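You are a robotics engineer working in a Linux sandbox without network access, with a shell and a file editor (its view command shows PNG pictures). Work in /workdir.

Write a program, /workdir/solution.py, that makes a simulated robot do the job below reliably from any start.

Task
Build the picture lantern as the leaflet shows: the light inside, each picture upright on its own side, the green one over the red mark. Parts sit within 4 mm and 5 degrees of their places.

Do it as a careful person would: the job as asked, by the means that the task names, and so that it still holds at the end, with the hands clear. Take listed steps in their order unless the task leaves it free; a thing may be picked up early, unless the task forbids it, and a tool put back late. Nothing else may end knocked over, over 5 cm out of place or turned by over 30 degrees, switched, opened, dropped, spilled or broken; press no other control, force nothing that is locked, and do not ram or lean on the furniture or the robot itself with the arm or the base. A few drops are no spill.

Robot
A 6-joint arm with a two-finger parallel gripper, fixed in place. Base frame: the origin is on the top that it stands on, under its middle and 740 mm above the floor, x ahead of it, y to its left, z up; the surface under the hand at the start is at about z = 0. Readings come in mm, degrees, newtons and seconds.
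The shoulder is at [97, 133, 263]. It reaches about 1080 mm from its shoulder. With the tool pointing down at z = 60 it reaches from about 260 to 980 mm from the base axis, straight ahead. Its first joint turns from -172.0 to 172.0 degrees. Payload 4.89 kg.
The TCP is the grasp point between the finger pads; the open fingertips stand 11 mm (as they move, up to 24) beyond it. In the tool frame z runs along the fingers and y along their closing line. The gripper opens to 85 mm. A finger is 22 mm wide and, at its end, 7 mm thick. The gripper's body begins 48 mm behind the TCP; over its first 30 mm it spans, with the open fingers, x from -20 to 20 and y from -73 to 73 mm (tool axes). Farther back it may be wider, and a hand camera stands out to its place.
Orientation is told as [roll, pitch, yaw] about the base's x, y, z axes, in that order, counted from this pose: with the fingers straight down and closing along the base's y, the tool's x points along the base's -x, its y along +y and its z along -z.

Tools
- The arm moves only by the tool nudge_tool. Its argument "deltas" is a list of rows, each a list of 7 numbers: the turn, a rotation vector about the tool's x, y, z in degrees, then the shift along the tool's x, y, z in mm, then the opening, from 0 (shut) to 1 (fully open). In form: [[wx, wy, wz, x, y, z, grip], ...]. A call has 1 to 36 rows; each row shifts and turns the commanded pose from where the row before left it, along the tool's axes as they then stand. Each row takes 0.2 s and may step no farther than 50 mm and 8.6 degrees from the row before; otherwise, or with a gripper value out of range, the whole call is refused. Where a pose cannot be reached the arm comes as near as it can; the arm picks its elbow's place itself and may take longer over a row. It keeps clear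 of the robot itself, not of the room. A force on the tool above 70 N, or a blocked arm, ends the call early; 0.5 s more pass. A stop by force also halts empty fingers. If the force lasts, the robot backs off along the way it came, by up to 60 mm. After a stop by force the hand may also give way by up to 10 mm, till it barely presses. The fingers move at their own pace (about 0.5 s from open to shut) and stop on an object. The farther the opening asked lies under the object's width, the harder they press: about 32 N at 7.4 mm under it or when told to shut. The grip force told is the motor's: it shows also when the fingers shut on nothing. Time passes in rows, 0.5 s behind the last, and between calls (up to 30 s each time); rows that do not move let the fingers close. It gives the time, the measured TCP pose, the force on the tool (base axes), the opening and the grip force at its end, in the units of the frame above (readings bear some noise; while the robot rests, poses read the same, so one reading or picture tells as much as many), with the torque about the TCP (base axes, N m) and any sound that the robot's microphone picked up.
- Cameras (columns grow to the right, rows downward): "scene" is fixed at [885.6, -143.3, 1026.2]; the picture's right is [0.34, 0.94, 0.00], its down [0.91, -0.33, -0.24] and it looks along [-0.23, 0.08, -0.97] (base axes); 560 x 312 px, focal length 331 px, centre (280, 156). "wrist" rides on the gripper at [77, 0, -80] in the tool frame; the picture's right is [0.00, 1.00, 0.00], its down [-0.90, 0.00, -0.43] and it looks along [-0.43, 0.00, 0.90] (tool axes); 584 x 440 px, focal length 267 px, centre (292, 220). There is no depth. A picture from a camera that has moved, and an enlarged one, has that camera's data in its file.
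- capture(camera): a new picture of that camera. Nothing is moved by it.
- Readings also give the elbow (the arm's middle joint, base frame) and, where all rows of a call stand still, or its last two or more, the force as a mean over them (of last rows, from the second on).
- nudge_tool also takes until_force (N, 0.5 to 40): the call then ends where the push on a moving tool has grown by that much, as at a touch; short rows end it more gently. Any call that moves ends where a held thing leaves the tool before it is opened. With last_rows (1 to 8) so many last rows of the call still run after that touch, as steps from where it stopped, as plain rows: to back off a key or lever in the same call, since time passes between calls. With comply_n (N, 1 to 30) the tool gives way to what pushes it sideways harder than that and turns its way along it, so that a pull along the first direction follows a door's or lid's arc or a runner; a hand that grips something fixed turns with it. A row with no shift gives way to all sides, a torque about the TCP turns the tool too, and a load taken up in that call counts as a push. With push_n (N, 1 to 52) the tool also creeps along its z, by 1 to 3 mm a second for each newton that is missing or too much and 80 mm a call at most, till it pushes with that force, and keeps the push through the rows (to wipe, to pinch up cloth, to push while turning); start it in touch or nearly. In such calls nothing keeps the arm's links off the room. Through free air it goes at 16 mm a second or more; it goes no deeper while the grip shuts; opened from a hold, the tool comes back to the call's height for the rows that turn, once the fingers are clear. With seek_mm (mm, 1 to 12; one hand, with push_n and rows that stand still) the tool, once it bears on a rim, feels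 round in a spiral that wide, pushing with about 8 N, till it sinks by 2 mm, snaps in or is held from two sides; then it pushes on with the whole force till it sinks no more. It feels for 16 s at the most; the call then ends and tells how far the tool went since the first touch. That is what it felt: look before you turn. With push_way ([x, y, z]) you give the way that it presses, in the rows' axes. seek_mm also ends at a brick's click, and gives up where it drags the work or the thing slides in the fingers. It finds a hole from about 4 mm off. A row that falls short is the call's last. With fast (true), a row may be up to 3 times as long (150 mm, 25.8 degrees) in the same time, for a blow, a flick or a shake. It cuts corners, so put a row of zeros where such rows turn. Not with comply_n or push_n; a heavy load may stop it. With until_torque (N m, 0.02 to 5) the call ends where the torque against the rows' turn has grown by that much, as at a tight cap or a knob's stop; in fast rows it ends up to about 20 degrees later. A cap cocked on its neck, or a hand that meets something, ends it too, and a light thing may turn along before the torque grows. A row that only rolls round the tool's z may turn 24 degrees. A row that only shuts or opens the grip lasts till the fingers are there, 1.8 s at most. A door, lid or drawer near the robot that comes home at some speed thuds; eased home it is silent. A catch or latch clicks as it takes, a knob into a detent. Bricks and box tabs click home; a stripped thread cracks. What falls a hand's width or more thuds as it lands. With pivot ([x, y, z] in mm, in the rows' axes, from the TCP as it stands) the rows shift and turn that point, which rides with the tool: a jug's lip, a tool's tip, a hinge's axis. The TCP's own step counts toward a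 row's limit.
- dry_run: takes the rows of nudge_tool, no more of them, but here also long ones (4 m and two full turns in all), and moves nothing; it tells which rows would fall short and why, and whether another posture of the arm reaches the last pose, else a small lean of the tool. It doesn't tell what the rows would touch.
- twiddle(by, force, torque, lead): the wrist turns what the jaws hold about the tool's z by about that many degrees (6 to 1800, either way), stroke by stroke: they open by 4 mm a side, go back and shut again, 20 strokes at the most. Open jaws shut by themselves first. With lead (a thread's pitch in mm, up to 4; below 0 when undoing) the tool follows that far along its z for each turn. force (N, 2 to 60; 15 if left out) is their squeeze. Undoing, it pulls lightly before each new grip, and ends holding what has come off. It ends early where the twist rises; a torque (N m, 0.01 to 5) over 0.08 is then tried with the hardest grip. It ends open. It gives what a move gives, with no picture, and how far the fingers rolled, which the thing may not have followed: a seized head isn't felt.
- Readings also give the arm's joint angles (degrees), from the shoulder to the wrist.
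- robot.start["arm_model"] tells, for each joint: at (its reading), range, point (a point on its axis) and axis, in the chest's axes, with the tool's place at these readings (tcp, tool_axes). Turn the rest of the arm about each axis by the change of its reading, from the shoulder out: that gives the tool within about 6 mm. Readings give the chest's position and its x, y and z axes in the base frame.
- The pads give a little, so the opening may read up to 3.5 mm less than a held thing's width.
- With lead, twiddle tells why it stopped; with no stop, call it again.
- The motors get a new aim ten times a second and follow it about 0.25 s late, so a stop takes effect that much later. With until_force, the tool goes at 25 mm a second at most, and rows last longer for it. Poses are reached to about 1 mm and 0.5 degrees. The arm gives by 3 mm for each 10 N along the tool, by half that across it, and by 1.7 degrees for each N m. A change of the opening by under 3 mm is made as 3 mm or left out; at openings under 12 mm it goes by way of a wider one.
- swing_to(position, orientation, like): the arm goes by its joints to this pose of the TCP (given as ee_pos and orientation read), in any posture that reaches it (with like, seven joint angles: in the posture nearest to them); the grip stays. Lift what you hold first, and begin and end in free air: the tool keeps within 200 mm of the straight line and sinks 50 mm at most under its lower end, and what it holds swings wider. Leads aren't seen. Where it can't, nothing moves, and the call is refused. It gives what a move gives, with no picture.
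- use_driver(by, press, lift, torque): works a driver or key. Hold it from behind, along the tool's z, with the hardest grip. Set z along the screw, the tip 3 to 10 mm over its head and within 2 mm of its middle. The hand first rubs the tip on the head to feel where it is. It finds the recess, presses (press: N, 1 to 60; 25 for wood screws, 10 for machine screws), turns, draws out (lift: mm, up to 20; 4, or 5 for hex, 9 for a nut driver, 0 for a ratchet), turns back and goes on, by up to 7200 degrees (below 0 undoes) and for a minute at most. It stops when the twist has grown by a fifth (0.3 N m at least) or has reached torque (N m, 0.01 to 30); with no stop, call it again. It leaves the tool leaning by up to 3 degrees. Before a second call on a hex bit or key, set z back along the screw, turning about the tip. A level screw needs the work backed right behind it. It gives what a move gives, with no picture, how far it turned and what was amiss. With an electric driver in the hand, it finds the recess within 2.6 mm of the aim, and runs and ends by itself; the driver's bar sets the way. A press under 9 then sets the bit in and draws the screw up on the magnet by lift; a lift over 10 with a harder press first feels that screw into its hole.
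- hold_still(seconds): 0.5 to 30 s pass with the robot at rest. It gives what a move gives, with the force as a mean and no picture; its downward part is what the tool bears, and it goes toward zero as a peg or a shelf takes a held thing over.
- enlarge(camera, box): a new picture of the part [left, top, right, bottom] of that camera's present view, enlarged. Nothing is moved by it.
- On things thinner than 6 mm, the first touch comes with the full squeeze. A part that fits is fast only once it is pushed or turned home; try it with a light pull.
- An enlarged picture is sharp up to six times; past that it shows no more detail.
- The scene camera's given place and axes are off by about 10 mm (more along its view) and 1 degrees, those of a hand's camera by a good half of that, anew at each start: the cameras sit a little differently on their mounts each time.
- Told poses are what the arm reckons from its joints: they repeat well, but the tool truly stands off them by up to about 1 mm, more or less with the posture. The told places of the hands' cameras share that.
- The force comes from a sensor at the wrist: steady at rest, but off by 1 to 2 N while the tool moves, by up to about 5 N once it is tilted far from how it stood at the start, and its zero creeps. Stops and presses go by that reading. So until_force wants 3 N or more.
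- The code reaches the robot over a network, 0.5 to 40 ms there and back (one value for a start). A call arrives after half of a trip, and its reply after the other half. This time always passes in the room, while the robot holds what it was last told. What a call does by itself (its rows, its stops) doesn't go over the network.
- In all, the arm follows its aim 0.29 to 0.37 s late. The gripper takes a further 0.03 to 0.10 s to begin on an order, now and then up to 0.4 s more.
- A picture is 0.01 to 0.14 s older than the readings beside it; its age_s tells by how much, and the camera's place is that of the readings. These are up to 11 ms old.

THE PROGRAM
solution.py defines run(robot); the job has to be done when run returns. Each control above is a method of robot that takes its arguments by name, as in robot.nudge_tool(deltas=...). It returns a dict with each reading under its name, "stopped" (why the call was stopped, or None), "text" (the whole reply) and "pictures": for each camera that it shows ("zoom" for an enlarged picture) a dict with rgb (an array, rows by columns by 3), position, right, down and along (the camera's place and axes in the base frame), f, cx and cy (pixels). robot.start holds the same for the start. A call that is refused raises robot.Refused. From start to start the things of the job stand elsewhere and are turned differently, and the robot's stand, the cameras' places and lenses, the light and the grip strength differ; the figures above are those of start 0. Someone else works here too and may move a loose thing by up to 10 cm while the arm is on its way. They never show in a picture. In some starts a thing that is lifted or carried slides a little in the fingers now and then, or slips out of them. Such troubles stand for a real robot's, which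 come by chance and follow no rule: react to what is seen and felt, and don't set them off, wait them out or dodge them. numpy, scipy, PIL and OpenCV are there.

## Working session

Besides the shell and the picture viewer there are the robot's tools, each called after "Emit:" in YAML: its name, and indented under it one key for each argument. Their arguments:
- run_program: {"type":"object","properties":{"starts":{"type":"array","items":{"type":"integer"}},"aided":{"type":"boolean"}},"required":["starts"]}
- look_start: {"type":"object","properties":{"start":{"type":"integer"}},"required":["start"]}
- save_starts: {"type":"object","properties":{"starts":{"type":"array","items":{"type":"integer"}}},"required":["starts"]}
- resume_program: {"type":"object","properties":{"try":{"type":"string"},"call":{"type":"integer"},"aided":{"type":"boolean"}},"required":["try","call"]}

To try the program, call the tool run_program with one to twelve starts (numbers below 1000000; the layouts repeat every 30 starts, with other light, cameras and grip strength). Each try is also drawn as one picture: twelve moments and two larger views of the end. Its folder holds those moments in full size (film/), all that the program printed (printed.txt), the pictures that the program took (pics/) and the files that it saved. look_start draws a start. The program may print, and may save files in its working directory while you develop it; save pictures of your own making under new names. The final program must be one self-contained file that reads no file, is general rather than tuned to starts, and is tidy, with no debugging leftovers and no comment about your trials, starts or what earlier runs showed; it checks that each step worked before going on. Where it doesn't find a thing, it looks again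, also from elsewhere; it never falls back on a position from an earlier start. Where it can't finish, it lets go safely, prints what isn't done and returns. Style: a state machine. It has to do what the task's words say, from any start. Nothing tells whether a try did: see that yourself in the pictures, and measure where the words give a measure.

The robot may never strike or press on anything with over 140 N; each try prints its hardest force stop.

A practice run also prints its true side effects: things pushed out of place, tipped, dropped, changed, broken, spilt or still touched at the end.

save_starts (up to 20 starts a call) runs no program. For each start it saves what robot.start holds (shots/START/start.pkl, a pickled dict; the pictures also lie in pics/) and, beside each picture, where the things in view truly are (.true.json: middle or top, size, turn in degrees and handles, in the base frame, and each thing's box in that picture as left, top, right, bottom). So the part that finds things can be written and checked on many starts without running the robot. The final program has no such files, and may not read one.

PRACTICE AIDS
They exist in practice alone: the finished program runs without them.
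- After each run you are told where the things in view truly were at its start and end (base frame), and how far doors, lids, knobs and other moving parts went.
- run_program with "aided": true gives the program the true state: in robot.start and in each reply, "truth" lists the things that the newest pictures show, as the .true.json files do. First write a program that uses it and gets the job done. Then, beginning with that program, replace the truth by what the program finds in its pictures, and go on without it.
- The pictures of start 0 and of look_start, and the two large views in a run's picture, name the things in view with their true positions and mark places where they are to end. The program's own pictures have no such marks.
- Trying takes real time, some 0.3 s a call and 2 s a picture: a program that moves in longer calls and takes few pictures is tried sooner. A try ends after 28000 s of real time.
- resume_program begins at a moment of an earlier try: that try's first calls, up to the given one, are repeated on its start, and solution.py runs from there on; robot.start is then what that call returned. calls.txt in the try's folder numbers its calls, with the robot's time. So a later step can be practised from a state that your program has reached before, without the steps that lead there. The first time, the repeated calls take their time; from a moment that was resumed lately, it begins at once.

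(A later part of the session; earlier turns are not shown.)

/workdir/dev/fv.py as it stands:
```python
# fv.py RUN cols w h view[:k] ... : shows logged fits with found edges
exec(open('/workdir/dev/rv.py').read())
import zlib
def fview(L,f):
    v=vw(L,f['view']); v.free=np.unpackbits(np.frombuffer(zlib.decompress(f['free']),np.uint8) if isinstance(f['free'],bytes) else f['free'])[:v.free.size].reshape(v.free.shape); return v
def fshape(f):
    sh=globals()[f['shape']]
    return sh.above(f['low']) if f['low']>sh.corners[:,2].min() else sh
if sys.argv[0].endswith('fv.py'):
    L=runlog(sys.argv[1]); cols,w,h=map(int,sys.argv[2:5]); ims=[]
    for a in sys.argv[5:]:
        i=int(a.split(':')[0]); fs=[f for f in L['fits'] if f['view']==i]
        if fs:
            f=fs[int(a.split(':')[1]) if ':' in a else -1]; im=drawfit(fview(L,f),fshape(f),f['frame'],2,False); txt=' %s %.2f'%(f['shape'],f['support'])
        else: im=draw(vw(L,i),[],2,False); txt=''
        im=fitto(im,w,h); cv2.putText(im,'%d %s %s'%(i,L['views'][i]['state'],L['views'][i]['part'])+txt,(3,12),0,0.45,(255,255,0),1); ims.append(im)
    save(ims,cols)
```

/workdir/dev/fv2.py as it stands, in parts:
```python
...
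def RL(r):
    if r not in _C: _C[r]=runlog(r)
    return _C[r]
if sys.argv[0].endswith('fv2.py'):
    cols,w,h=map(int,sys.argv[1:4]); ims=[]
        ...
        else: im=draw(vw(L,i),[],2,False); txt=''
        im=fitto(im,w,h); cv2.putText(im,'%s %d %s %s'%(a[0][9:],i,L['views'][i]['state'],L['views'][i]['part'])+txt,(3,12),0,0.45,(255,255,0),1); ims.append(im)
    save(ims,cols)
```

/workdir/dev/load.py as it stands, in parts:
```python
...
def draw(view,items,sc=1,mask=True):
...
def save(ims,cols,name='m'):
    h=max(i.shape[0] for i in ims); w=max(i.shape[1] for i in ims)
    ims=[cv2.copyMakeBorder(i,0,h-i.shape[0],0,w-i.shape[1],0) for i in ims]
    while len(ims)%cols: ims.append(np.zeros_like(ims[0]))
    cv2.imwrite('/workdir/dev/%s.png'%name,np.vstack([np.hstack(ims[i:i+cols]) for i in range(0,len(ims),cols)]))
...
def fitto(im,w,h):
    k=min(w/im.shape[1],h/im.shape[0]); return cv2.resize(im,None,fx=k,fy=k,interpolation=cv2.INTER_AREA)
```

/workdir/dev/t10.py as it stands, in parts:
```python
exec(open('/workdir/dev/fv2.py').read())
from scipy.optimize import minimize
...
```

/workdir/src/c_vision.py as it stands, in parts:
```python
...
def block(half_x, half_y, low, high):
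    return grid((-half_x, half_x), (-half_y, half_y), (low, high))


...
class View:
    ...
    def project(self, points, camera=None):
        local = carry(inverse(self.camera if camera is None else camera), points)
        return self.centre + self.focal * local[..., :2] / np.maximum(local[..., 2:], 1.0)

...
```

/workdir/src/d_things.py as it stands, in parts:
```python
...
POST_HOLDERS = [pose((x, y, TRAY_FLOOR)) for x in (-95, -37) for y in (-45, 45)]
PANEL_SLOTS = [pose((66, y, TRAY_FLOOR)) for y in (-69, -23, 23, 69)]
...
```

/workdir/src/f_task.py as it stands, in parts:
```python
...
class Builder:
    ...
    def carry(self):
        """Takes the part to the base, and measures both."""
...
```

Emit:
run_program:
  starts: [42,43,44,45,46,47,48,50,51,52,53,54]
  aided: true

```text
start 42: the program ran to its end; ended at 378 s after 238 calls; force stops 0; side effects: none; picture: runs/015_start42/film.png
truly, at the start (base frame, mm): lantern base middle [549.0, 47.0, 17.0], turned 72.0 degrees; puck light middle [737.0, -21.0, 13.0], turned 93.0 degrees; lantern roof middle [363.0, -211.0, 34.0], turned 54.0 degrees; grooved post middle [661.0, 210.0, 64.0], turned 43.0 degrees; picture panel middle [794.0, 303.0, 49.0], turned 43.0 degrees; grooved post middle [703.0, 249.0, 64.0], turned 43.0 degrees; picture panel middle [857.0, 235.0, 49.0], turned 43.0 degrees; grooved post middle [722.0, 144.0, 64.0], turned 43.0 degrees; picture panel middle [763.0, 336.0, 49.0], turned 43.0 degrees; grooved post middle [765.0, 183.0, 64.0], turned 43.0 degrees; picture panel middle [824.0, 270.0, 49.0], turned 43.0 degrees; lantern panel tray middle [761.0, 241.0, 11.0], turned 43.0 degrees; leaflet middle [329.0, 195.0, 133.0], turned 51.0 degrees
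truly, at the end (base frame, mm): lantern base middle [549.0, 47.0, 17.0], turned 72.0 degrees; puck light middle [548.0, 48.0, 39.0], turned 90.0 degrees; lantern roof middle [363.0, -211.0, 34.0], turned 54.0 degrees; grooved post middle [578.0, -9.0, 66.0], turned -18.0 degrees; picture panel middle [506.0, 62.0, 71.0], turned -108.0 degrees; grooved post middle [605.0, 76.0, 66.0], turned -18.0 degrees; picture panel middle [535.0, 5.0, 71.0], turned -18.0 degrees; grooved post middle [492.0, 18.0, 66.0], turned -108.0 degrees; picture panel middle [562.0, 91.0, 71.0], turned -18.0 degrees; grooved post middle [520.0, 104.0, 66.0], turned 72.0 degrees; picture panel middle [671.0, 13.0, 2.0], turned -134.0 degrees; leaflet middle [319.0, 202.0, 133.0], turned 50.0 degrees; label printer middle [110.0, 636.0, 195.0], turned -135.0 degrees
CARRY (green picture): a move ended early (stopped in row 11: the held thing left the tool; the commanded pose is now the measured one)
Not done: green picture, roof.
calls 238 pictures 56 real s 455

start 43: the program ran to its end; ended at 444 s after 267 calls; force stops 0; side effects: none; picture: runs/015_start43/film.png
truly, at the start (base frame, mm): lantern base middle [616.0, -7.0, 17.0], turned 37.0 degrees; puck light middle [349.0, -113.0, 17.0], turned 42.0 degrees; lantern roof middle [306.0, -239.0, 34.0], turned 44.0 degrees; grooved post middle [681.0, 161.0, 64.0], turned 44.0 degrees; picture panel middle [813.0, 256.0, 49.0], turned 44.0 degrees; grooved post middle [723.0, 201.0, 64.0], turned 44.0 degrees; picture panel middle [876.0, 190.0, 49.0], turned 44.0 degrees; grooved post middle [743.0, 96.0, 64.0], turned 44.0 degrees; picture panel middle [781.0, 289.0, 49.0], turned 44.0 degrees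; grooved post middle [785.0, 136.0, 64.0], turned 44.0 degrees; picture panel middle [843.0, 225.0, 49.0], turned 44.0 degrees; leaflet middle [386.0, 202.0, 133.0], turned 47.0 degrees; lantern roof tray middle [338.0, -207.0, 5.0], turned 44.0 degrees
truly, at the end (base frame, mm): lantern base middle [616.0, -7.0, 17.0], turned 37.0 degrees; lantern roof middle [616.0, -7.0, 148.0], turned 37.0 degrees; picture panel middle [589.0, 29.0, 71.0], turned -144.0 degrees; grooved post middle [553.0, 2.0, 66.0], turned -143.0 degrees; grooved post middle [625.0, 56.0, 66.0], turned 37.0 degrees; leaflet middle [379.0, 208.0, 133.0], turned 46.0 degrees
SEAT (post 1): it stopped 18 mm over its seat
The lantern is built.
calls 267 pictures 60 real s 532

start 44: the program ran to its end; ended at 263 s after 167 calls; force stops 0; side effects: none; picture: runs/015_start44/film.png
truly, at the start (base frame, mm): lantern base middle [613.0, 18.0, 17.0], turned 24.0 degrees; puck light middle [486.0, -120.0, 17.0], turned 47.0 degrees; lantern roof middle [389.0, -217.0, 34.0], turned 57.0 degrees; grooved post middle [714.0, 191.0, 64.0], turned 45.0 degrees; picture panel middle [844.0, 289.0, 49.0], turned 45.0 degrees; grooved post middle [755.0, 232.0, 64.0], turned 45.0 degrees; picture panel middle [909.0, 224.0, 49.0], turned 45.0 degrees; grooved post middle [778.0, 127.0, 64.0], turned 45.0 degrees; picture panel middle [812.0, 321.0, 49.0], turned 45.0 degrees; grooved post middle [819.0, 168.0, 64.0], turned 45.0 degrees; picture panel middle [875.0, 258.0, 49.0], turned 45.0 degrees; lantern roof tray middle [414.0, -179.0, 5.0], turned 57.0 degrees
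truly, at the end (base frame, mm): lantern base middle [613.0, 18.0, 17.0], turned 24.0 degrees; puck light middle [613.0, 18.0, 39.0], turned 71.0 degrees; lantern roof middle [389.0, -217.0, 34.0], turned 57.0 degrees; grooved post middle [590.0, -41.0, 66.0], turned -66.0 degrees; picture panel middle [829.0, 190.0, 22.0], turned 69.0 degrees; grooved post middle [672.0, -5.0, 66.0], turned 24.0 degrees; picture panel middle [912.0, 222.0, 49.0], turned 45.0 degrees; grooved post middle [554.0, 41.0, 66.0], turned 114.0 degrees; picture panel middle [813.0, 319.0, 49.0], turned 45.0 degrees; grooved post middle [636.0, 78.0, 66.0], turned 24.0 degrees; picture panel middle [878.0, 256.0, 49.0], turned 45.0 degrees; leaflet middle [430.0, 244.0, 133.0], turned 43.0 degrees
CARRY (blue picture): a move ended early (stopped in row 16: the held thing left the tool; the commanded pose is now the measured one)
Not done: blue picture, orange picture, yellow picture, green picture, roof.
calls 167 pictures 40 real s 301

start 45: the program ran to its end; ended at 370 s after 236 calls; force stops 0; side effects: none; picture: runs/015_start45/film.png
truly, at the start (base frame, mm): lantern base middle [681.0, 45.0, 17.0], turned 28.0 degrees; puck light middle [488.0, -119.0, 17.0], turned -178.0 degrees; lantern roof middle [421.0, -225.0, 34.0], turned 74.0 degrees; grooved post middle [748.0, 230.0, 64.0], turned 45.0 degrees; picture panel middle [878.0, 328.0, 49.0], turned 45.0 degrees; grooved post middle [789.0, 271.0, 64.0], turned 45.0 degrees; picture panel middle [943.0, 262.0, 49.0], turned 45.0 degrees; grooved post middle [812.0, 166.0, 64.0], turned 45.0 degrees; picture panel middle [846.0, 360.0, 49.0], turned 45.0 degrees; grooved post middle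 [853.0, 207.0, 64.0], turned 45.0 degrees; picture panel middle [909.0, 296.0, 49.0], turned 45.0 degrees; leaflet middle [458.0, 274.0, 133.0], turned 51.0 degrees; lantern roof tray middle [434.0, -182.0, 5.0], turned 74.0 degrees
truly, at the end (base frame, mm): lantern base middle [681.0, 45.0, 17.0], turned 28.0 degrees; lantern roof middle [681.0, 45.0, 148.0], turned 118.0 degrees; grooved post middle [663.0, -16.0, 66.0], turned -62.0 degrees; grooved post middle [742.0, 27.0, 66.0], turned 28.0 degrees; picture panel middle [702.0, 5.0, 71.0], turned 27.0 degrees; leaflet middle [458.0, 274.0, 133.0], turned 51.0 degrees; lantern panel tray middle [849.0, 264.0, 11.0], turned 45.0 degrees; lantern roof tray middle [434.0, -182.0, 5.0], turned 74.0 degrees
The lantern is built.
calls 236 pictures 52 real s 463

start 46: the program ran to its end; ended at 358 s after 219 calls; force stops 0; side effects: none; picture: runs/015_start46/film.png
truly, at the start (base frame, mm): lantern base middle [611.0, -1.0, 17.0], turned 59.0 degrees; puck light middle [681.0, -118.0, 13.0], turned 149.0 degrees; lantern roof middle [336.0, -243.0, 34.0], turned 41.0 degrees; grooved post middle [684.0, 166.0, 64.0], turned 46.0 degrees; picture panel middle [813.0, 266.0, 49.0], turned 46.0 degrees; grooved post middle [725.0, 208.0, 64.0], turned 46.0 degrees; picture panel middle [879.0, 202.0, 49.0], turned 46.0 degrees; grooved post middle [749.0, 104.0, 64.0], turned 46.0 degrees; picture panel middle [780.0, 298.0, 49.0], turned 46.0 degrees; grooved post middle [789.0, 145.0, 64.0], turned 46.0 degrees; picture panel middle [844.0, 235.0, 49.0], turned 46.0 degrees; leaflet middle [389.0, 174.0, 133.0], turned 45.0 degrees; lantern roof tray middle [370.0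, -214.0, 5.0], turned 41.0 degrees
truly, at the end (base frame, mm): lantern base middle [611.0, -1.0, 17.0], turned 59.0 degrees; puck light middle [611.0, -2.0, 39.0], turned 162.0 degrees; lantern roof middle [336.0, -243.0, 34.0], turned 41.0 degrees; grooved post middle [626.0, -63.0, 66.0], turned -31.0 degrees; picture panel middle [572.0, 23.0, 71.0], turned -121.0 degrees; grooved post middle [672.0, 14.0, 66.0], turned -31.0 degrees; picture panel middle [588.0, -40.0, 71.0], turned -31.0 degrees; grooved post middle [549.0, -16.0, 66.0], turned -121.0 degrees; picture panel middle [779.0, 372.0, 11.0], turned 175.0 degrees; grooved post middle [596.0, 61.0, 66.0], turned 149.0 degrees; picture panel middle [847.0, 234.0, 49.0], turned 46.0 degrees; leaflet middle [388.0, 176.0, 133.0], turned 45.0 degrees; label printer lid middle [172.0, 577.0, 279.0], turned to -0.0 degrees (shut 0.0, open 92.0); label printer middle [145.0, 601.0, 195.0], turned -135.0 degrees
truly, parts that move: label printer lid turns from 0 (shut) to 92 (open) degrees: -0 at the start, -0 to -0 on the way, -0 at the end
CARRY (post 1): a move ended early (stopped in row 5: the held thing left the tool; the commanded pose is now the measured one)
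CARRY (yellow picture): a move ended early (stopped in row 14: the held thing left the tool; the commanded pose is now the measured one)
Not done: yellow picture, green picture, roof.
calls 219 pictures 50 real s 420

start 47: the program ran to its end; ended at 130 s after 80 calls; force stops 0; side effects: none; picture: runs/015_start47/film.png
truly, at the start (base frame, mm): lantern base middle [585.0, 26.0, 17.0], turned 61.0 degrees; puck light middle [519.0, -86.0, 13.0], turned -150.0 degrees; lantern roof middle [311.0, -217.0, 34.0], turned 35.0 degrees; grooved post middle [644.0, 189.0, 64.0], turned 47.0 degrees; picture panel middle [770.0, 291.0, 49.0], turned 47.0 degrees; grooved post middle [683.0, 231.0, 64.0], turned 47.0 degrees; picture panel middle [838.0, 229.0, 49.0], turned 47.0 degrees; grooved post middle [710.0, 128.0, 64.0], turned 47.0 degrees; picture panel middle [736.0, 323.0, 49.0], turned 47.0 degrees; grooved post middle [749.0, 170.0, 64.0], turned 47.0 degrees; picture panel middle [802.0, 262.0, 49.0], turned 47.0 degrees; leaflet middle [357.0, 219.0, 133.0], turned 37.0 degrees
truly, at the end (base frame, mm): lantern base middle [585.0, 26.0, 17.0], turned 61.0 degrees; puck light middle [585.0, 26.0, 39.0], turned 166.0 degrees; lantern roof middle [311.0, -217.0, 34.0], turned 35.0 degrees; grooved post middle [644.0, 188.0, 64.0], turned 47.0 degrees; picture panel middle [769.0, 292.0, 49.0], turned 48.0 degrees; grooved post middle [684.0, 231.0, 64.0], turned 48.0 degrees; picture panel middle [837.0, 230.0, 49.0], turned 48.0 degrees; grooved post middle [601.0, 104.0, 31.0], turned 138.0 degrees; picture panel middle [735.0, 323.0, 49.0], turned 48.0 degrees; grooved post middle [750.0, 170.0, 64.0], turned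 48.0 degrees; picture panel middle [804.0, 260.0, 49.0], turned 48.0 degrees; leaflet middle [354.0, 221.0, 133.0], turned 36.0 degrees
CARRY (post 1): a move ended early (stopped in row 12: the held thing left the tool; the commanded pose is now the measured one)
Not done: post 1, post 2, post 3, post 4, blue picture, orange picture, yellow picture, green picture, roof.
calls 80 pictures 23 real s 134

start 48: the program ran to its end; ended at 423 s after 259 calls; force stops 0; side effects: none; picture: runs/015_start48/film.png
truly, at the start (base frame, mm): lantern base middle [551.0, 3.0, 17.0], turned 51.0 degrees; puck light middle [455.0, -74.0, 13.0], turned 144.0 degrees; lantern roof middle [311.0, -219.0, 34.0], turned 54.0 degrees; grooved post middle [643.0, 191.0, 64.0], turned 45.0 degrees; picture panel middle [774.0, 288.0, 49.0], turned 45.0 degrees; grooved post middle [684.0, 232.0, 64.0], turned 45.0 degrees; picture panel middle [839.0, 223.0, 49.0], turned 45.0 degrees; grooved post middle [707.0, 127.0, 64.0], turned 45.0 degrees; picture panel middle [741.0, 321.0, 49.0], turned 45.0 degrees; grooved post middle [748.0, 168.0, 64.0], turned 45.0 degrees; picture panel middle [805.0, 257.0, 49.0], turned 45.0 degrees; leaflet middle [355.0, 231.0, 133.0], turned 39.0 degrees; lantern panel tray middle [742.0, 226.0, 11.0], turned 45.0 degrees
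truly, at the end (base frame, mm): lantern base middle [551.0, 3.0, 17.0], turned 51.0 degrees; lantern roof middle [551.0, 3.0, 148.0], turned 51.0 degrees; grooved post middle [557.0, -60.0, 66.0], turned -39.0 degrees; picture panel middle [516.0, 32.0, 71.0], turned -129.0 degrees; grooved post middle [614.0, 10.0, 66.0], turned -39.0 degrees; grooved post middle [487.0, -4.0, 66.0], turned -129.0 degrees; grooved post middle [544.0, 66.0, 66.0], turned 51.0 degrees; picture panel middle [586.0, -26.0, 71.0], turned 51.0 degrees; leaflet middle [353.0, 233.0, 133.0], turned 38.0 degrees
SEAT (post 1): it stopped 17 mm over its seat
The lantern is built.
calls 259 pictures 56 real s 521

start 50: the program ran to its end; ended at 421 s after 257 calls; force stops 0; side effects: none; picture: runs/015_start50/film.png
truly, at the start (base frame, mm): lantern base middle [549.0, -57.0, 17.0], turned 50.0 degrees; puck light middle [692.0, -130.0, 13.0], turned 85.0 degrees; lantern roof middle [296.0, -269.0, 34.0], turned 41.0 degrees; grooved post middle [643.0, 120.0, 64.0], turned 45.0 degrees; picture panel middle [774.0, 218.0, 49.0], turned 45.0 degrees; grooved post middle [684.0, 161.0, 64.0], turned 45.0 degrees; picture panel middle [839.0, 153.0, 49.0], turned 45.0 degrees; grooved post middle [707.0, 57.0, 64.0], turned 45.0 degrees; picture panel middle [741.0, 250.0, 49.0], turned 45.0 degrees; grooved post middle [748.0, 98.0, 64.0], turned 45.0 degrees; picture panel middle [805.0, 187.0, 49.0], turned 45.0 degrees; lantern panel tray middle [742.0, 156.0, 11.0], turned 45.0 degrees; leaflet middle [356.0, 153.0, 133.0], turned 43.0 degrees
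truly, at the end (base frame, mm): lantern base middle [549.0, -57.0, 17.0], turned 50.0 degrees; lantern roof middle [549.0, -56.0, 148.0], turned 50.0 degrees; picture panel middle [514.0, -29.0, 71.0], turned -130.0 degrees; grooved post middle [485.0, -62.0, 66.0], turned -130.0 degrees; grooved post middle [543.0, 7.0, 66.0], turned 140.0 degrees; label printer lid middle [137.0, 542.0, 279.0], turned to -0.0 degrees (shut 0.0, open 92.0); leaflet middle [348.0, 161.0, 133.0], turned 42.0 degrees; label printer middle [110.0, 566.0, 195.0], turned -135.0 degrees
truly, parts that move: label printer lid turns from 0 (shut) to 92 (open) degrees: -0 at the start, -0 to -0 on the way, -0 at the end
The lantern is built.
calls 257 pictures 58 real s 506

start 51: the program ran to its end; ended at 424 s after 262 calls; force stops 0; side effects: none; picture: runs/015_start51/film.png
truly, at the start (base frame, mm): lantern base middle [606.0, 6.0, 17.0], turned 60.0 degrees; puck light middle [501.0, -107.0, 13.0], turned 105.0 degrees; lantern roof middle [308.0, -266.0, 34.0], turned 48.0 degrees; grooved post middle [700.0, 180.0, 64.0], turned 42.0 degrees; picture panel middle [834.0, 271.0, 49.0], turned 42.0 degrees; grooved post middle [742.0, 219.0, 64.0], turned 42.0 degrees; picture panel middle [896.0, 203.0, 49.0], turned 42.0 degrees; grooved post middle [760.0, 113.0, 64.0], turned 42.0 degrees; picture panel middle [803.0, 305.0, 49.0], turned 42.0 degrees; grooved post middle [803.0, 152.0, 64.0], turned 42.0 degrees; picture panel middle [864.0, 239.0, 49.0], turned 42.0 degrees; leaflet middle [372.0, 163.0, 133.0], turned 38.0 degrees; lantern panel tray middle [800.0, 211.0, 11.0], turned 42.0 degrees
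truly, at the end (base frame, mm): lantern base middle [606.0, 6.0, 17.0], turned 60.0 degrees; lantern roof middle [606.0, 6.0, 148.0], turned 60.0 degrees; grooved post middle [623.0, -55.0, 66.0], turned -30.0 degrees; picture panel middle [567.0, 29.0, 71.0], turned -120.0 degrees; grooved post middle [667.0, 23.0, 66.0], turned -30.0 degrees; grooved post middle [545.0, -10.0, 66.0], turned -120.0 degrees; grooved post middle [589.0, 68.0, 66.0], turned 60.0 degrees; picture panel middle [644.0, -17.0, 71.0], turned 60.0 degrees; leaflet middle [369.0, 166.0, 133.0], turned 38.0 degrees; label printer lid middle [172.0, 577.0, 279.0], turned to -0.0 degrees (shut 0.0, open 92.0); label printer middle [145.0, 601.0, 195.0], turned -135.0 degrees
truly, parts that move: label printer lid turns from 0 (shut) to 92 (open) degrees: -0 at the start, -0 to -0 on the way, -0 at the end
The lantern is built.
calls 262 pictures 61 real s 507

start 52: the program ran to its end; ended at 342 s after 198 calls; force stops 0; side effects: none; picture: runs/015_start52/film.png
truly, at the start (base frame, mm): lantern base middle [517.0, -70.0, 17.0], turned 38.0 degrees; puck light middle [421.0, -254.0, 17.0], turned -34.0 degrees; lantern roof middle [296.0, -317.0, 34.0], turned 58.0 degrees; grooved post middle [651.0, 135.0, 64.0], turned 43.0 degrees; picture panel middle [784.0, 228.0, 49.0], turned 43.0 degrees; grooved post middle [693.0, 174.0, 64.0], turned 43.0 degrees; picture panel middle [847.0, 161.0, 49.0], turned 43.0 degrees; grooved post middle [712.0, 69.0, 64.0], turned 43.0 degrees; picture panel middle [753.0, 261.0, 49.0], turned 43.0 degrees; grooved post middle [755.0, 109.0, 64.0], turned 43.0 degrees; picture panel middle [814.0, 196.0, 49.0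], turned 43.0 degrees; leaflet middle [371.0, 171.0, 133.0], turned 33.0 degrees; label printer lid middle [137.0, 542.0, 279.0], turned to -0.0 degrees (shut 0.0, open 92.0); label printer middle [109.0, 566.0, 195.0], turned -135.0 degrees; ink pad middle [367.0, 707.0, 128.0], turned -135.0 degrees
truly, at the end (base frame, mm): lantern base middle [517.0, -70.0, 17.0], turned 38.0 degrees; puck light middle [517.0, -71.0, 39.0], turned 34.0 degrees; lantern roof middle [296.0, -317.0, 34.0], turned 58.0 degrees; grooved post middle [509.0, -134.0, 66.0], turned -52.0 degrees; picture panel middle [490.0, -34.0, 71.0], turned -142.0 degrees; grooved post middle [580.0, -78.0, 66.0], turned -52.0 degrees; picture panel middle [482.0, -99.0, 71.0], turned -52.0 degrees; grooved post middle [453.0, -63.0, 66.0], turned -142.0 degrees; picture panel middle [754.0, 260.0, 49.0], turned 43.0 degrees; grooved post middle [524.0, -7.0, 66.0], turned 128.0 degrees; picture panel middle [817.0, 192.0, 49.0], turned 43.0 degrees; leaflet middle [366.0, 178.0, 133.0], turned 32.0 degrees; label printer lid middle [137.0, 542.0, 279.0], turned to -0.0 degrees (shut 0.0, open 92.0); label printer middle [109.0, 566.0, 195.0], turned -135.0 degrees
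truly, parts that move: label printer lid turns from 0 (shut) to 92 (open) degrees: -0 at the start, -0 to -0 on the way, -0 at the end
Not done: yellow picture, green picture, roof.
calls 198 pictures 47 real s 406

start 53: the program ran to its end; ended at 397 s after 249 calls; force stops 0; side effects: none; picture: runs/015_start53/film.png
truly, at the start (base frame, mm): lantern base middle [570.0, 168.0, 17.0], turned 63.0 degrees; puck light middle [407.0, 146.0, 13.0], turned -154.0 degrees; lantern roof middle [385.0, -48.0, 34.0], turned 58.0 degrees; grooved post middle [649.0, 340.0, 64.0], turned 42.0 degrees; picture panel middle [783.0, 431.0, 49.0], turned 42.0 degrees; grooved post middle [692.0, 379.0, 64.0], turned 42.0 degrees; picture panel middle [845.0, 363.0, 49.0], turned 42.0 degrees; grooved post middle [709.0, 273.0, 64.0], turned 42.0 degrees; picture panel middle [752.0, 465.0, 49.0], turned 42.0 degrees; grooved post middle [752.0, 312.0, 64.0], turned 42.0 degrees; picture panel middle [813.0, 399.0, 49.0], turned 42.0 degrees; leaflet middle [319.0, 336.0, 133.0], turned 34.0 degrees; lantern panel tray middle [749.0, 371.0, 11.0], turned 42.0 degrees
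truly, at the end (base frame, mm): lantern base middle [570.0, 168.0, 17.0], turned 63.0 degrees; lantern roof middle [570.0, 168.0, 148.0], turned 63.0 degrees; grooved post middle [590.0, 108.0, 66.0], turned -27.0 degrees; picture panel middle [530.0, 189.0, 71.0], turned -117.0 degrees; grooved post middle [631.0, 188.0, 66.0], turned -27.0 degrees; grooved post middle [510.0, 149.0, 66.0], turned -117.0 degrees; grooved post middle [551.0, 229.0, 66.0], turned 63.0 degrees; picture panel middle [610.0, 148.0, 71.0], turned 63.0 degrees; leaflet middle [316.0, 339.0, 133.0], turned 34.0 degrees
The lantern is built.
calls 249 pictures 54 real s 484

start 54: the program ran to its end; ended at 431 s after 260 calls; force stops 0; side effects: none; picture: runs/015_start54/film.png
truly, at the start (base frame, mm): lantern base middle [518.0, 2.0, 17.0], turned 51.0 degrees; puck light middle [635.0, -111.0, 13.0], turned -150.0 degrees; lantern roof middle [279.0, -247.0, 34.0], turned 24.0 degrees; grooved post middle [608.0, 156.0, 64.0], turned 45.0 degrees; picture panel middle [738.0, 253.0, 49.0], turned 45.0 degrees; grooved post middle [649.0, 197.0, 64.0], turned 45.0 degrees; picture panel middle [803.0, 188.0, 49.0], turned 45.0 degrees; grooved post middle [672.0, 92.0, 64.0], turned 45.0 degrees; picture panel middle [706.0, 286.0, 49.0], turned 45.0 degrees; grooved post middle [713.0, 133.0, 64.0], turned 45.0 degrees; picture panel middle [769.0, 222.0, 49.0], turned 45.0 degrees; leaflet middle [327.0, 216.0, 133.0], turned 40.0 degrees; lantern panel tray middle [707.0, 191.0, 11.0], turned 45.0 degrees
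truly, at the end (base frame, mm): lantern base middle [518.0, 2.0, 17.0], turned 51.0 degrees; lantern roof middle [518.0, 3.0, 148.0], turned 51.0 degrees; grooved post middle [525.0, -61.0, 66.0], turned -38.0 degrees; picture panel middle [483.0, 30.0, 71.0], turned -129.0 degrees; grooved post middle [581.0, 9.0, 66.0], turned -39.0 degrees; grooved post middle [455.0, -5.0, 66.0], turned -129.0 degrees; grooved post middle [511.0, 66.0, 66.0], turned 141.0 degrees; leaflet middle [323.0, 220.0, 133.0], turned 39.0 degrees
The lantern is built.
calls 260 pictures 59 real s 505
```

```bash
cd /workdir && cat > dev/lastv.py <<'E'
exec(open('/workdir/dev/fv2.py').read().replace("sys.argv[0].endswith('fv2.py')","False"))
ims=[]
for r in sys.argv[1:]:
    L=RL(r); ids=[i for i,v in enumerate(L['views']) if v['state']=='SEARCH'][:3]
    for i in ids:
        im=fitto(draw(vw(L,i),[],1,False),584,440); cv2.putText(im,'%s %d %s'%(r,i,L['views'][i]['part']),(3,12),0,0.45,(255,255,0),1); ims.append(im)
save(ims,3)
E
python3 dev/lastv.py 015_start42 015_start44 015_start46 015_start47; for s in 42 44 46 47; do grep -B3 "left the tool; the commanded pose is now the measured one heard" runs/015_start$s/trace.txt | cut -c1-150; done; tail -22 runs/015_start52/trace.txt | cut -c1-200
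```

```text
  #215 1 rows  [826.3 268.2  85.4] [-0.1 -0.3 43.1] F [0.2 0.4 0.8] op 2.8 t 344  
  #216 5 rows  [826.1 268.3 109.9] [-0.1 -0.2 43.1] F [-0.2  0.1 -0.9] op 2.8 t 345  
CARRY green picture call 216
  #218 19 rows  [736.2 185.8 231.5] [-0.2 -0.5 54.8] F [-0.5  0.7  0.5] op 0.0 t 348 stopped in row 11: the held thing left the tool; the commanded po
  #144 1 rows  [843.8 287.1  85. ] [-0.3  0.  45.1] F [-0.4  0.1  0.8] op 2.8 t 228  
  #145 5 rows  [843.7 287.1 110. ] [-0.3  0.  45.1] F [ 0.1 -0.2 -0.1] op 2.8 t 230  
CARRY blue picture call 145
  #147 35 rows  [755.4 209.4 230.9] [ -0.3  -0.2 -20.1] F [ 0.5 -0.2  0.7] op 0.0 t 233 stopped in row 16: the held thing left the tool; the commanded
  #196 1 rows  [782.  299.3  85. ] [-0.2 -0.3 46.2] F [ 0.   0.1 -0.2] op 2.9 t 321  
  #197 5 rows  [781.7 299.1 109.9] [-0.2 -0.3 46.2] F [ 0.5  0.4 -0.6] op 2.9 t 323  
CARRY yellow picture call 197
  #199 22 rows  [701.7 186.7 231.2] [-0.1 -0.2 93.4] F [0.3 0.2 0. ] op 0.0 t 326 stopped in row 14: the held thing left the tool; the commanded pose 
  #57 1 rows  [711.  126.3 109.5] [-0.2  0.1 47.2] F [-0.6  0.4  0.2] op 20.0 t 96  
  #58 5 rows  [711.  126.1 134.6] [-0.2  0.1 47.2] F [-0.8 -0.1 -0.7] op 20.0 t 98  
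CARRY post 1 call 58
  #60 31 rows  [674.9 104.  256.1] [ 0.  -0.1 15.2] F [-0.7  0.5 -0.2] op 0.0 t 101 stopped in row 12: the held thing left the tool; the commanded pos
  #182 15 rows  [752.1 260.1 175.5] [-0.1 -0.1 43.2] F [ 0.   0.  -0.5] op 15.9 t 315  
    fit v42 TRAY seen 0.61 sup 0.96 mer 0.82 d [ 0.8 -1.3  0.   0.   0.  -0.2] at [751.9 164.4   0. ] yaw 43.1 tilt 0.0
    fit v42 PANEL seen 1.00 sup 0.56 mer 0.49 d [-0.   0.2 -0.   0.1 -0.  -0.1] at [752.8 260.    4. ] yaw 43.0 tilt 1.8
      merits 0.10 0.11 0.19 0.27 0.49 0.29 0.11
SEARCH yellow picture call 183
  #185 4 rows  [747.  254.4 244.3] [-0.1 -0.1 43.1] F [-0.3  0.  -0.2] op 15.9 t 316  
  #187 17 rows  [758.7 253.3 243.7] [  0.   -0.2 132.7] F [ 0.2 -0.2 -0.3] op 15.9 t 320  
GIVE_UP yellow picture call 188
  #189 1 rows  [758.7 253.3 243.7] [  0.   -0.2 133. ] F [ 0.2 -0.4 -0.6] op 85.2 t 322  
  #190 2 rows  [758.3 253.2 250.2] [  0.   -0.2 133. ] F [ 0.4  0.1 -0.6] op 85.2 t 323  
RETURN_LEAFLET yellow picture call 190
  #191 13 rows  [570.2 240.9 429.7] [ -0.2   5.2 121.9] F [ 0.5 -0.7  0.1] op 85.2 t 326  
    fit v46 LEAFLET seen 0.86 sup 0.99 mer 0.94 d [ 3.9  4.3  0.9  0.2 -0.2  0.4] at [447.5 265.4   0.9] yaw 32.5 tilt 0.3
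    fit v46 LEAFLET seen 0.75 sup 0.24 mer 0.17 d [-7.6  7.3 -0.1  0.4 -0.5  0.3] at [327.6 255.3  -0.1] yaw 12.4 tilt 0.7
    fit v46 LEAFLET seen 0.81 sup 0.50 mer 0.45 d [ 3.1  0.4 -0.  -0.2  0.  -1.7] at [378.9 221.8  -0. ] yaw 32.4 tilt 0.2
  #193 18 rows  [485.6 391.4 312.3] [-30.   -0.2  32.4] F [ 0.7 -1.   0.1] op 60.3 t 331  
  #194 10 rows 8 [499.9 369.8 269.7] [-30.   -0.2  32.4] F [ 0.2 -1.   0.8] op 60.3 t 334  
  #195 1 rows  [499.7 369.9 269.9] [-30.   -0.2  32.4] F [ 0.6 -1.4  0.6] op 2.7 t 335  
  #196 14 rows  [419.4 279.6 269.6] [-30.   -0.4  32.5] F [-0.1 -0.4  0.3] op 2.7 t 338  
  #197 1 rows  [419.5 279.6 269.6] [-30.   -0.4  32.4] F [ 0.  -0.9 -0.1] op 60.0 t 340  
  #198 8 rows  [402.6 305.9 430.8] [-29.9  -0.4  32.4] F [-0.3 -1.4 -0.8] op 60.0 t 342  
RETURN_LEAFLET  call 198
```

View /workdir/dev/m.png

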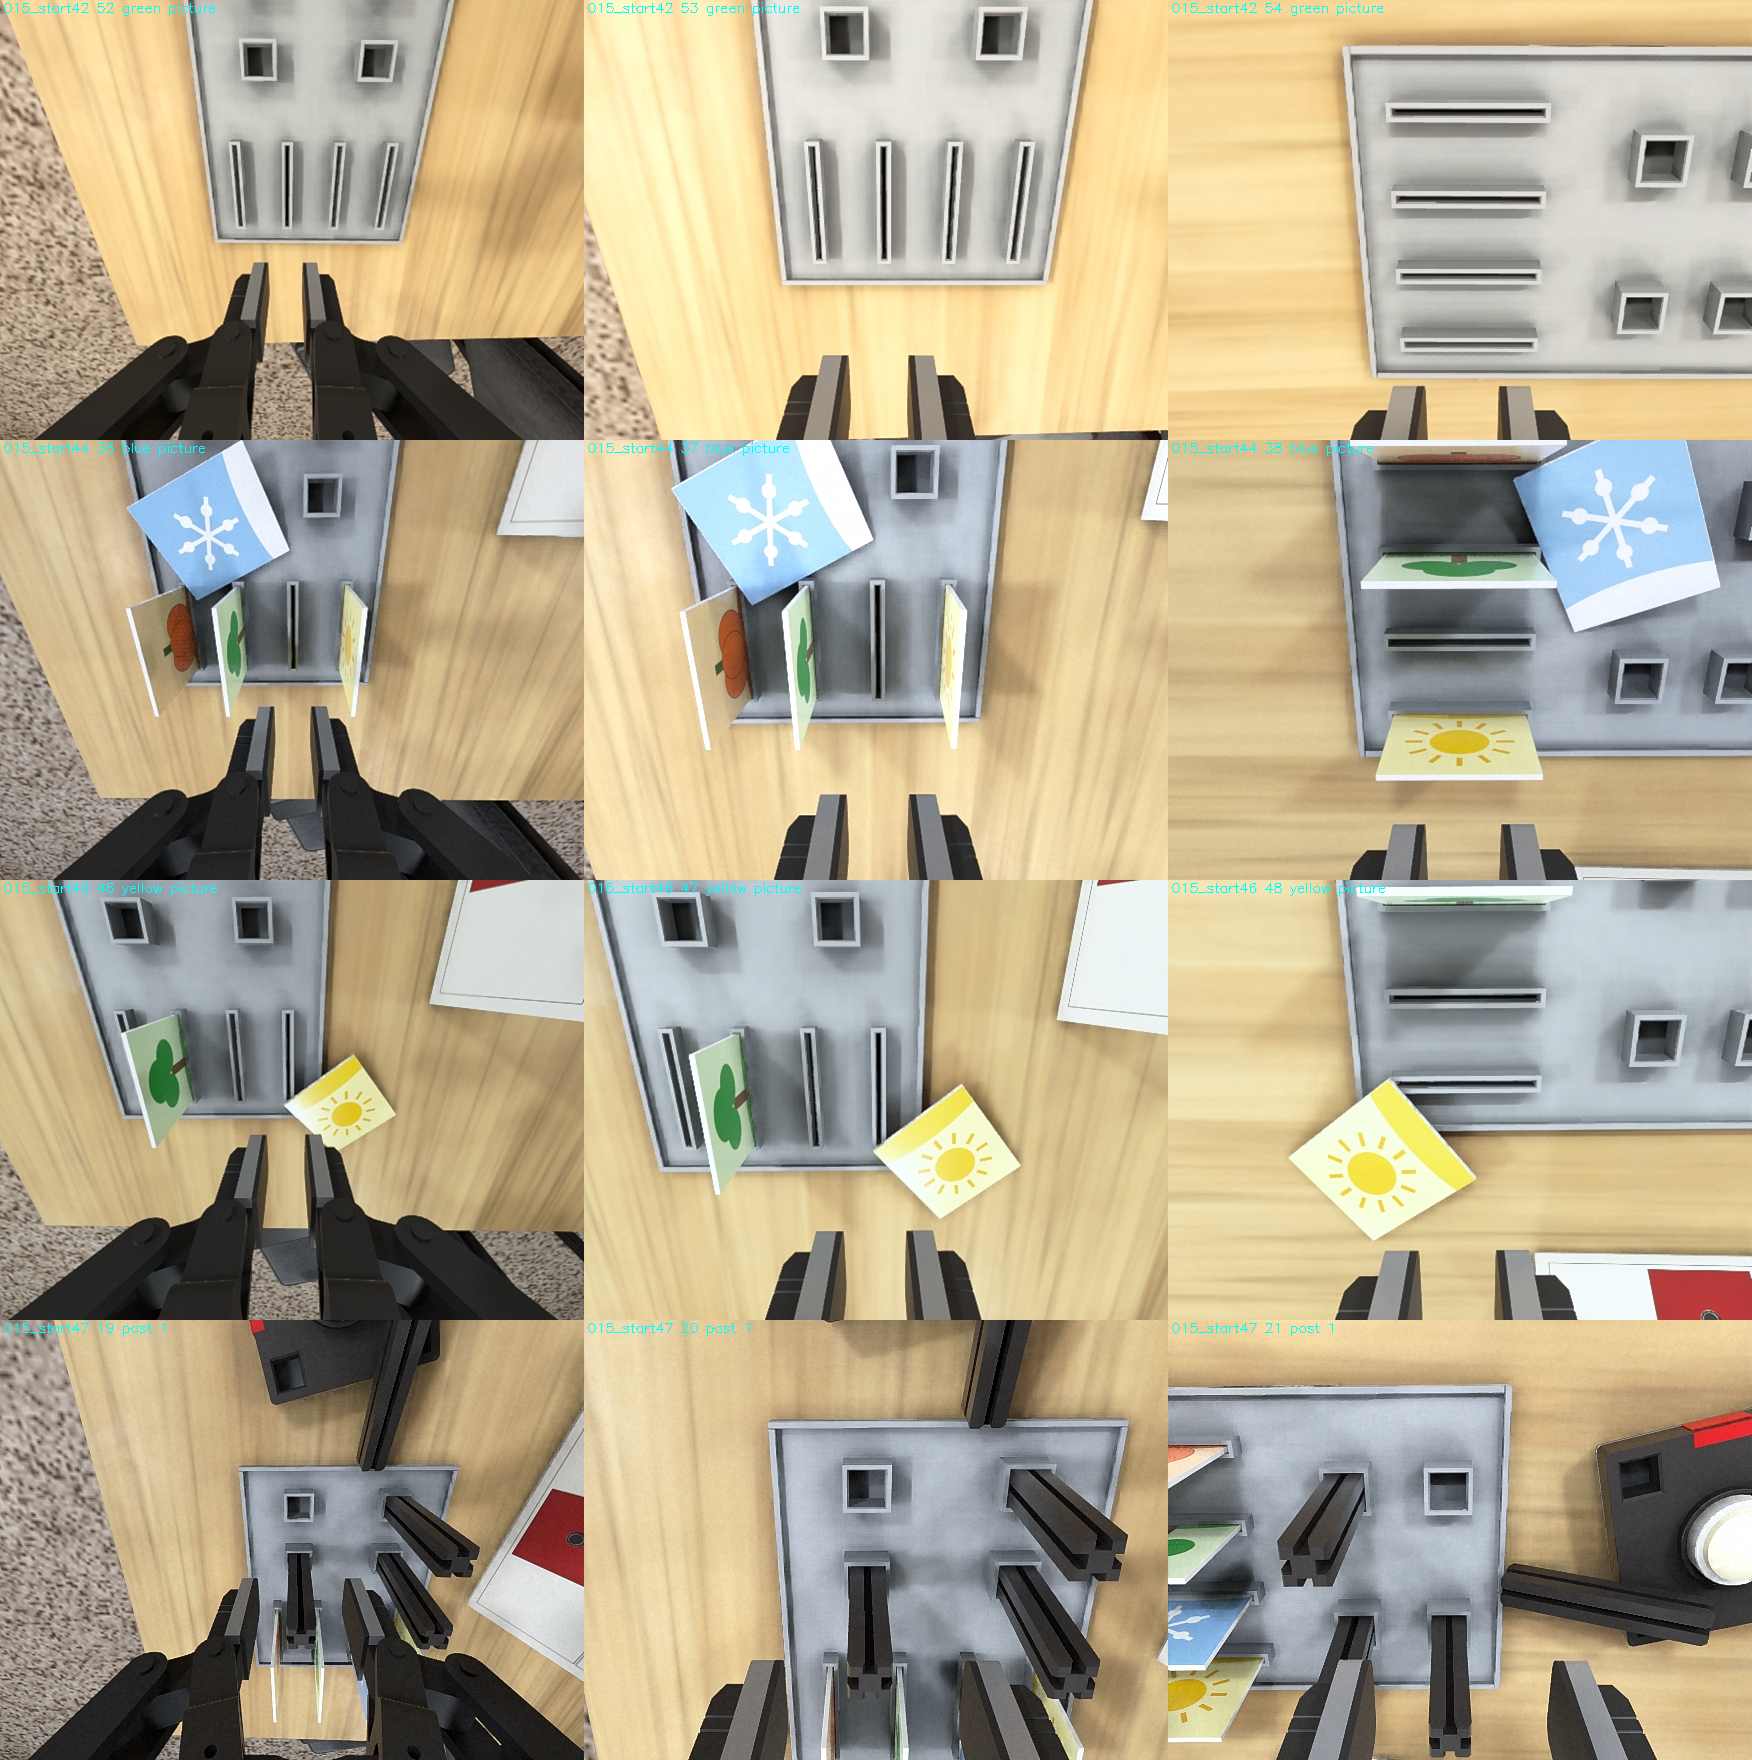

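```bash
cd /workdir && cat > dev/t13.py <<'E'
exec(open('/workdir/dev/fv2.py').read().replace("sys.argv[0].endswith('fv2.py')","False"))
L=RL('015_start42'); ims=[]
def wire(im,v,box,sc,col=(0,0,255)):
    px=(v.project(box)+.5)*sc
    for i in range(8):
        for b in (1,2,4):
            if not i&b: cv2.line(im,tuple(int(x*16) for x in px[i]),tuple(int(x*16) for x in px[i|b]),col,1,cv2.LINE_AA,4)
for i in (53,54):
    v=vw(L,i); fr=L['views'][i]['world']['tray'][0]; im=draw(v,[],2,False); print(v.rgb.shape)
    for h in POST_HOLDERS: wire(im,v,carry(fr@h,block(14,14,0,18)),2)
    for h in PANEL_SLOTS: wire(im,v,carry(fr@h,block(43,5,0,14)),2)
    ims.append(fitto(im,950,900))
save(ims,2)
E
python3 dev/t13.py; python3 dev/fv2.py 2 700 520 015_start52:42:1 015_start52:42:n; cp dev/m.png dev/m2.png; python3 dev/t13.py
```

```text
(440, 584, 3)
(440, 584, 3)
(440, 584, 3)
(440, 584, 3)
```

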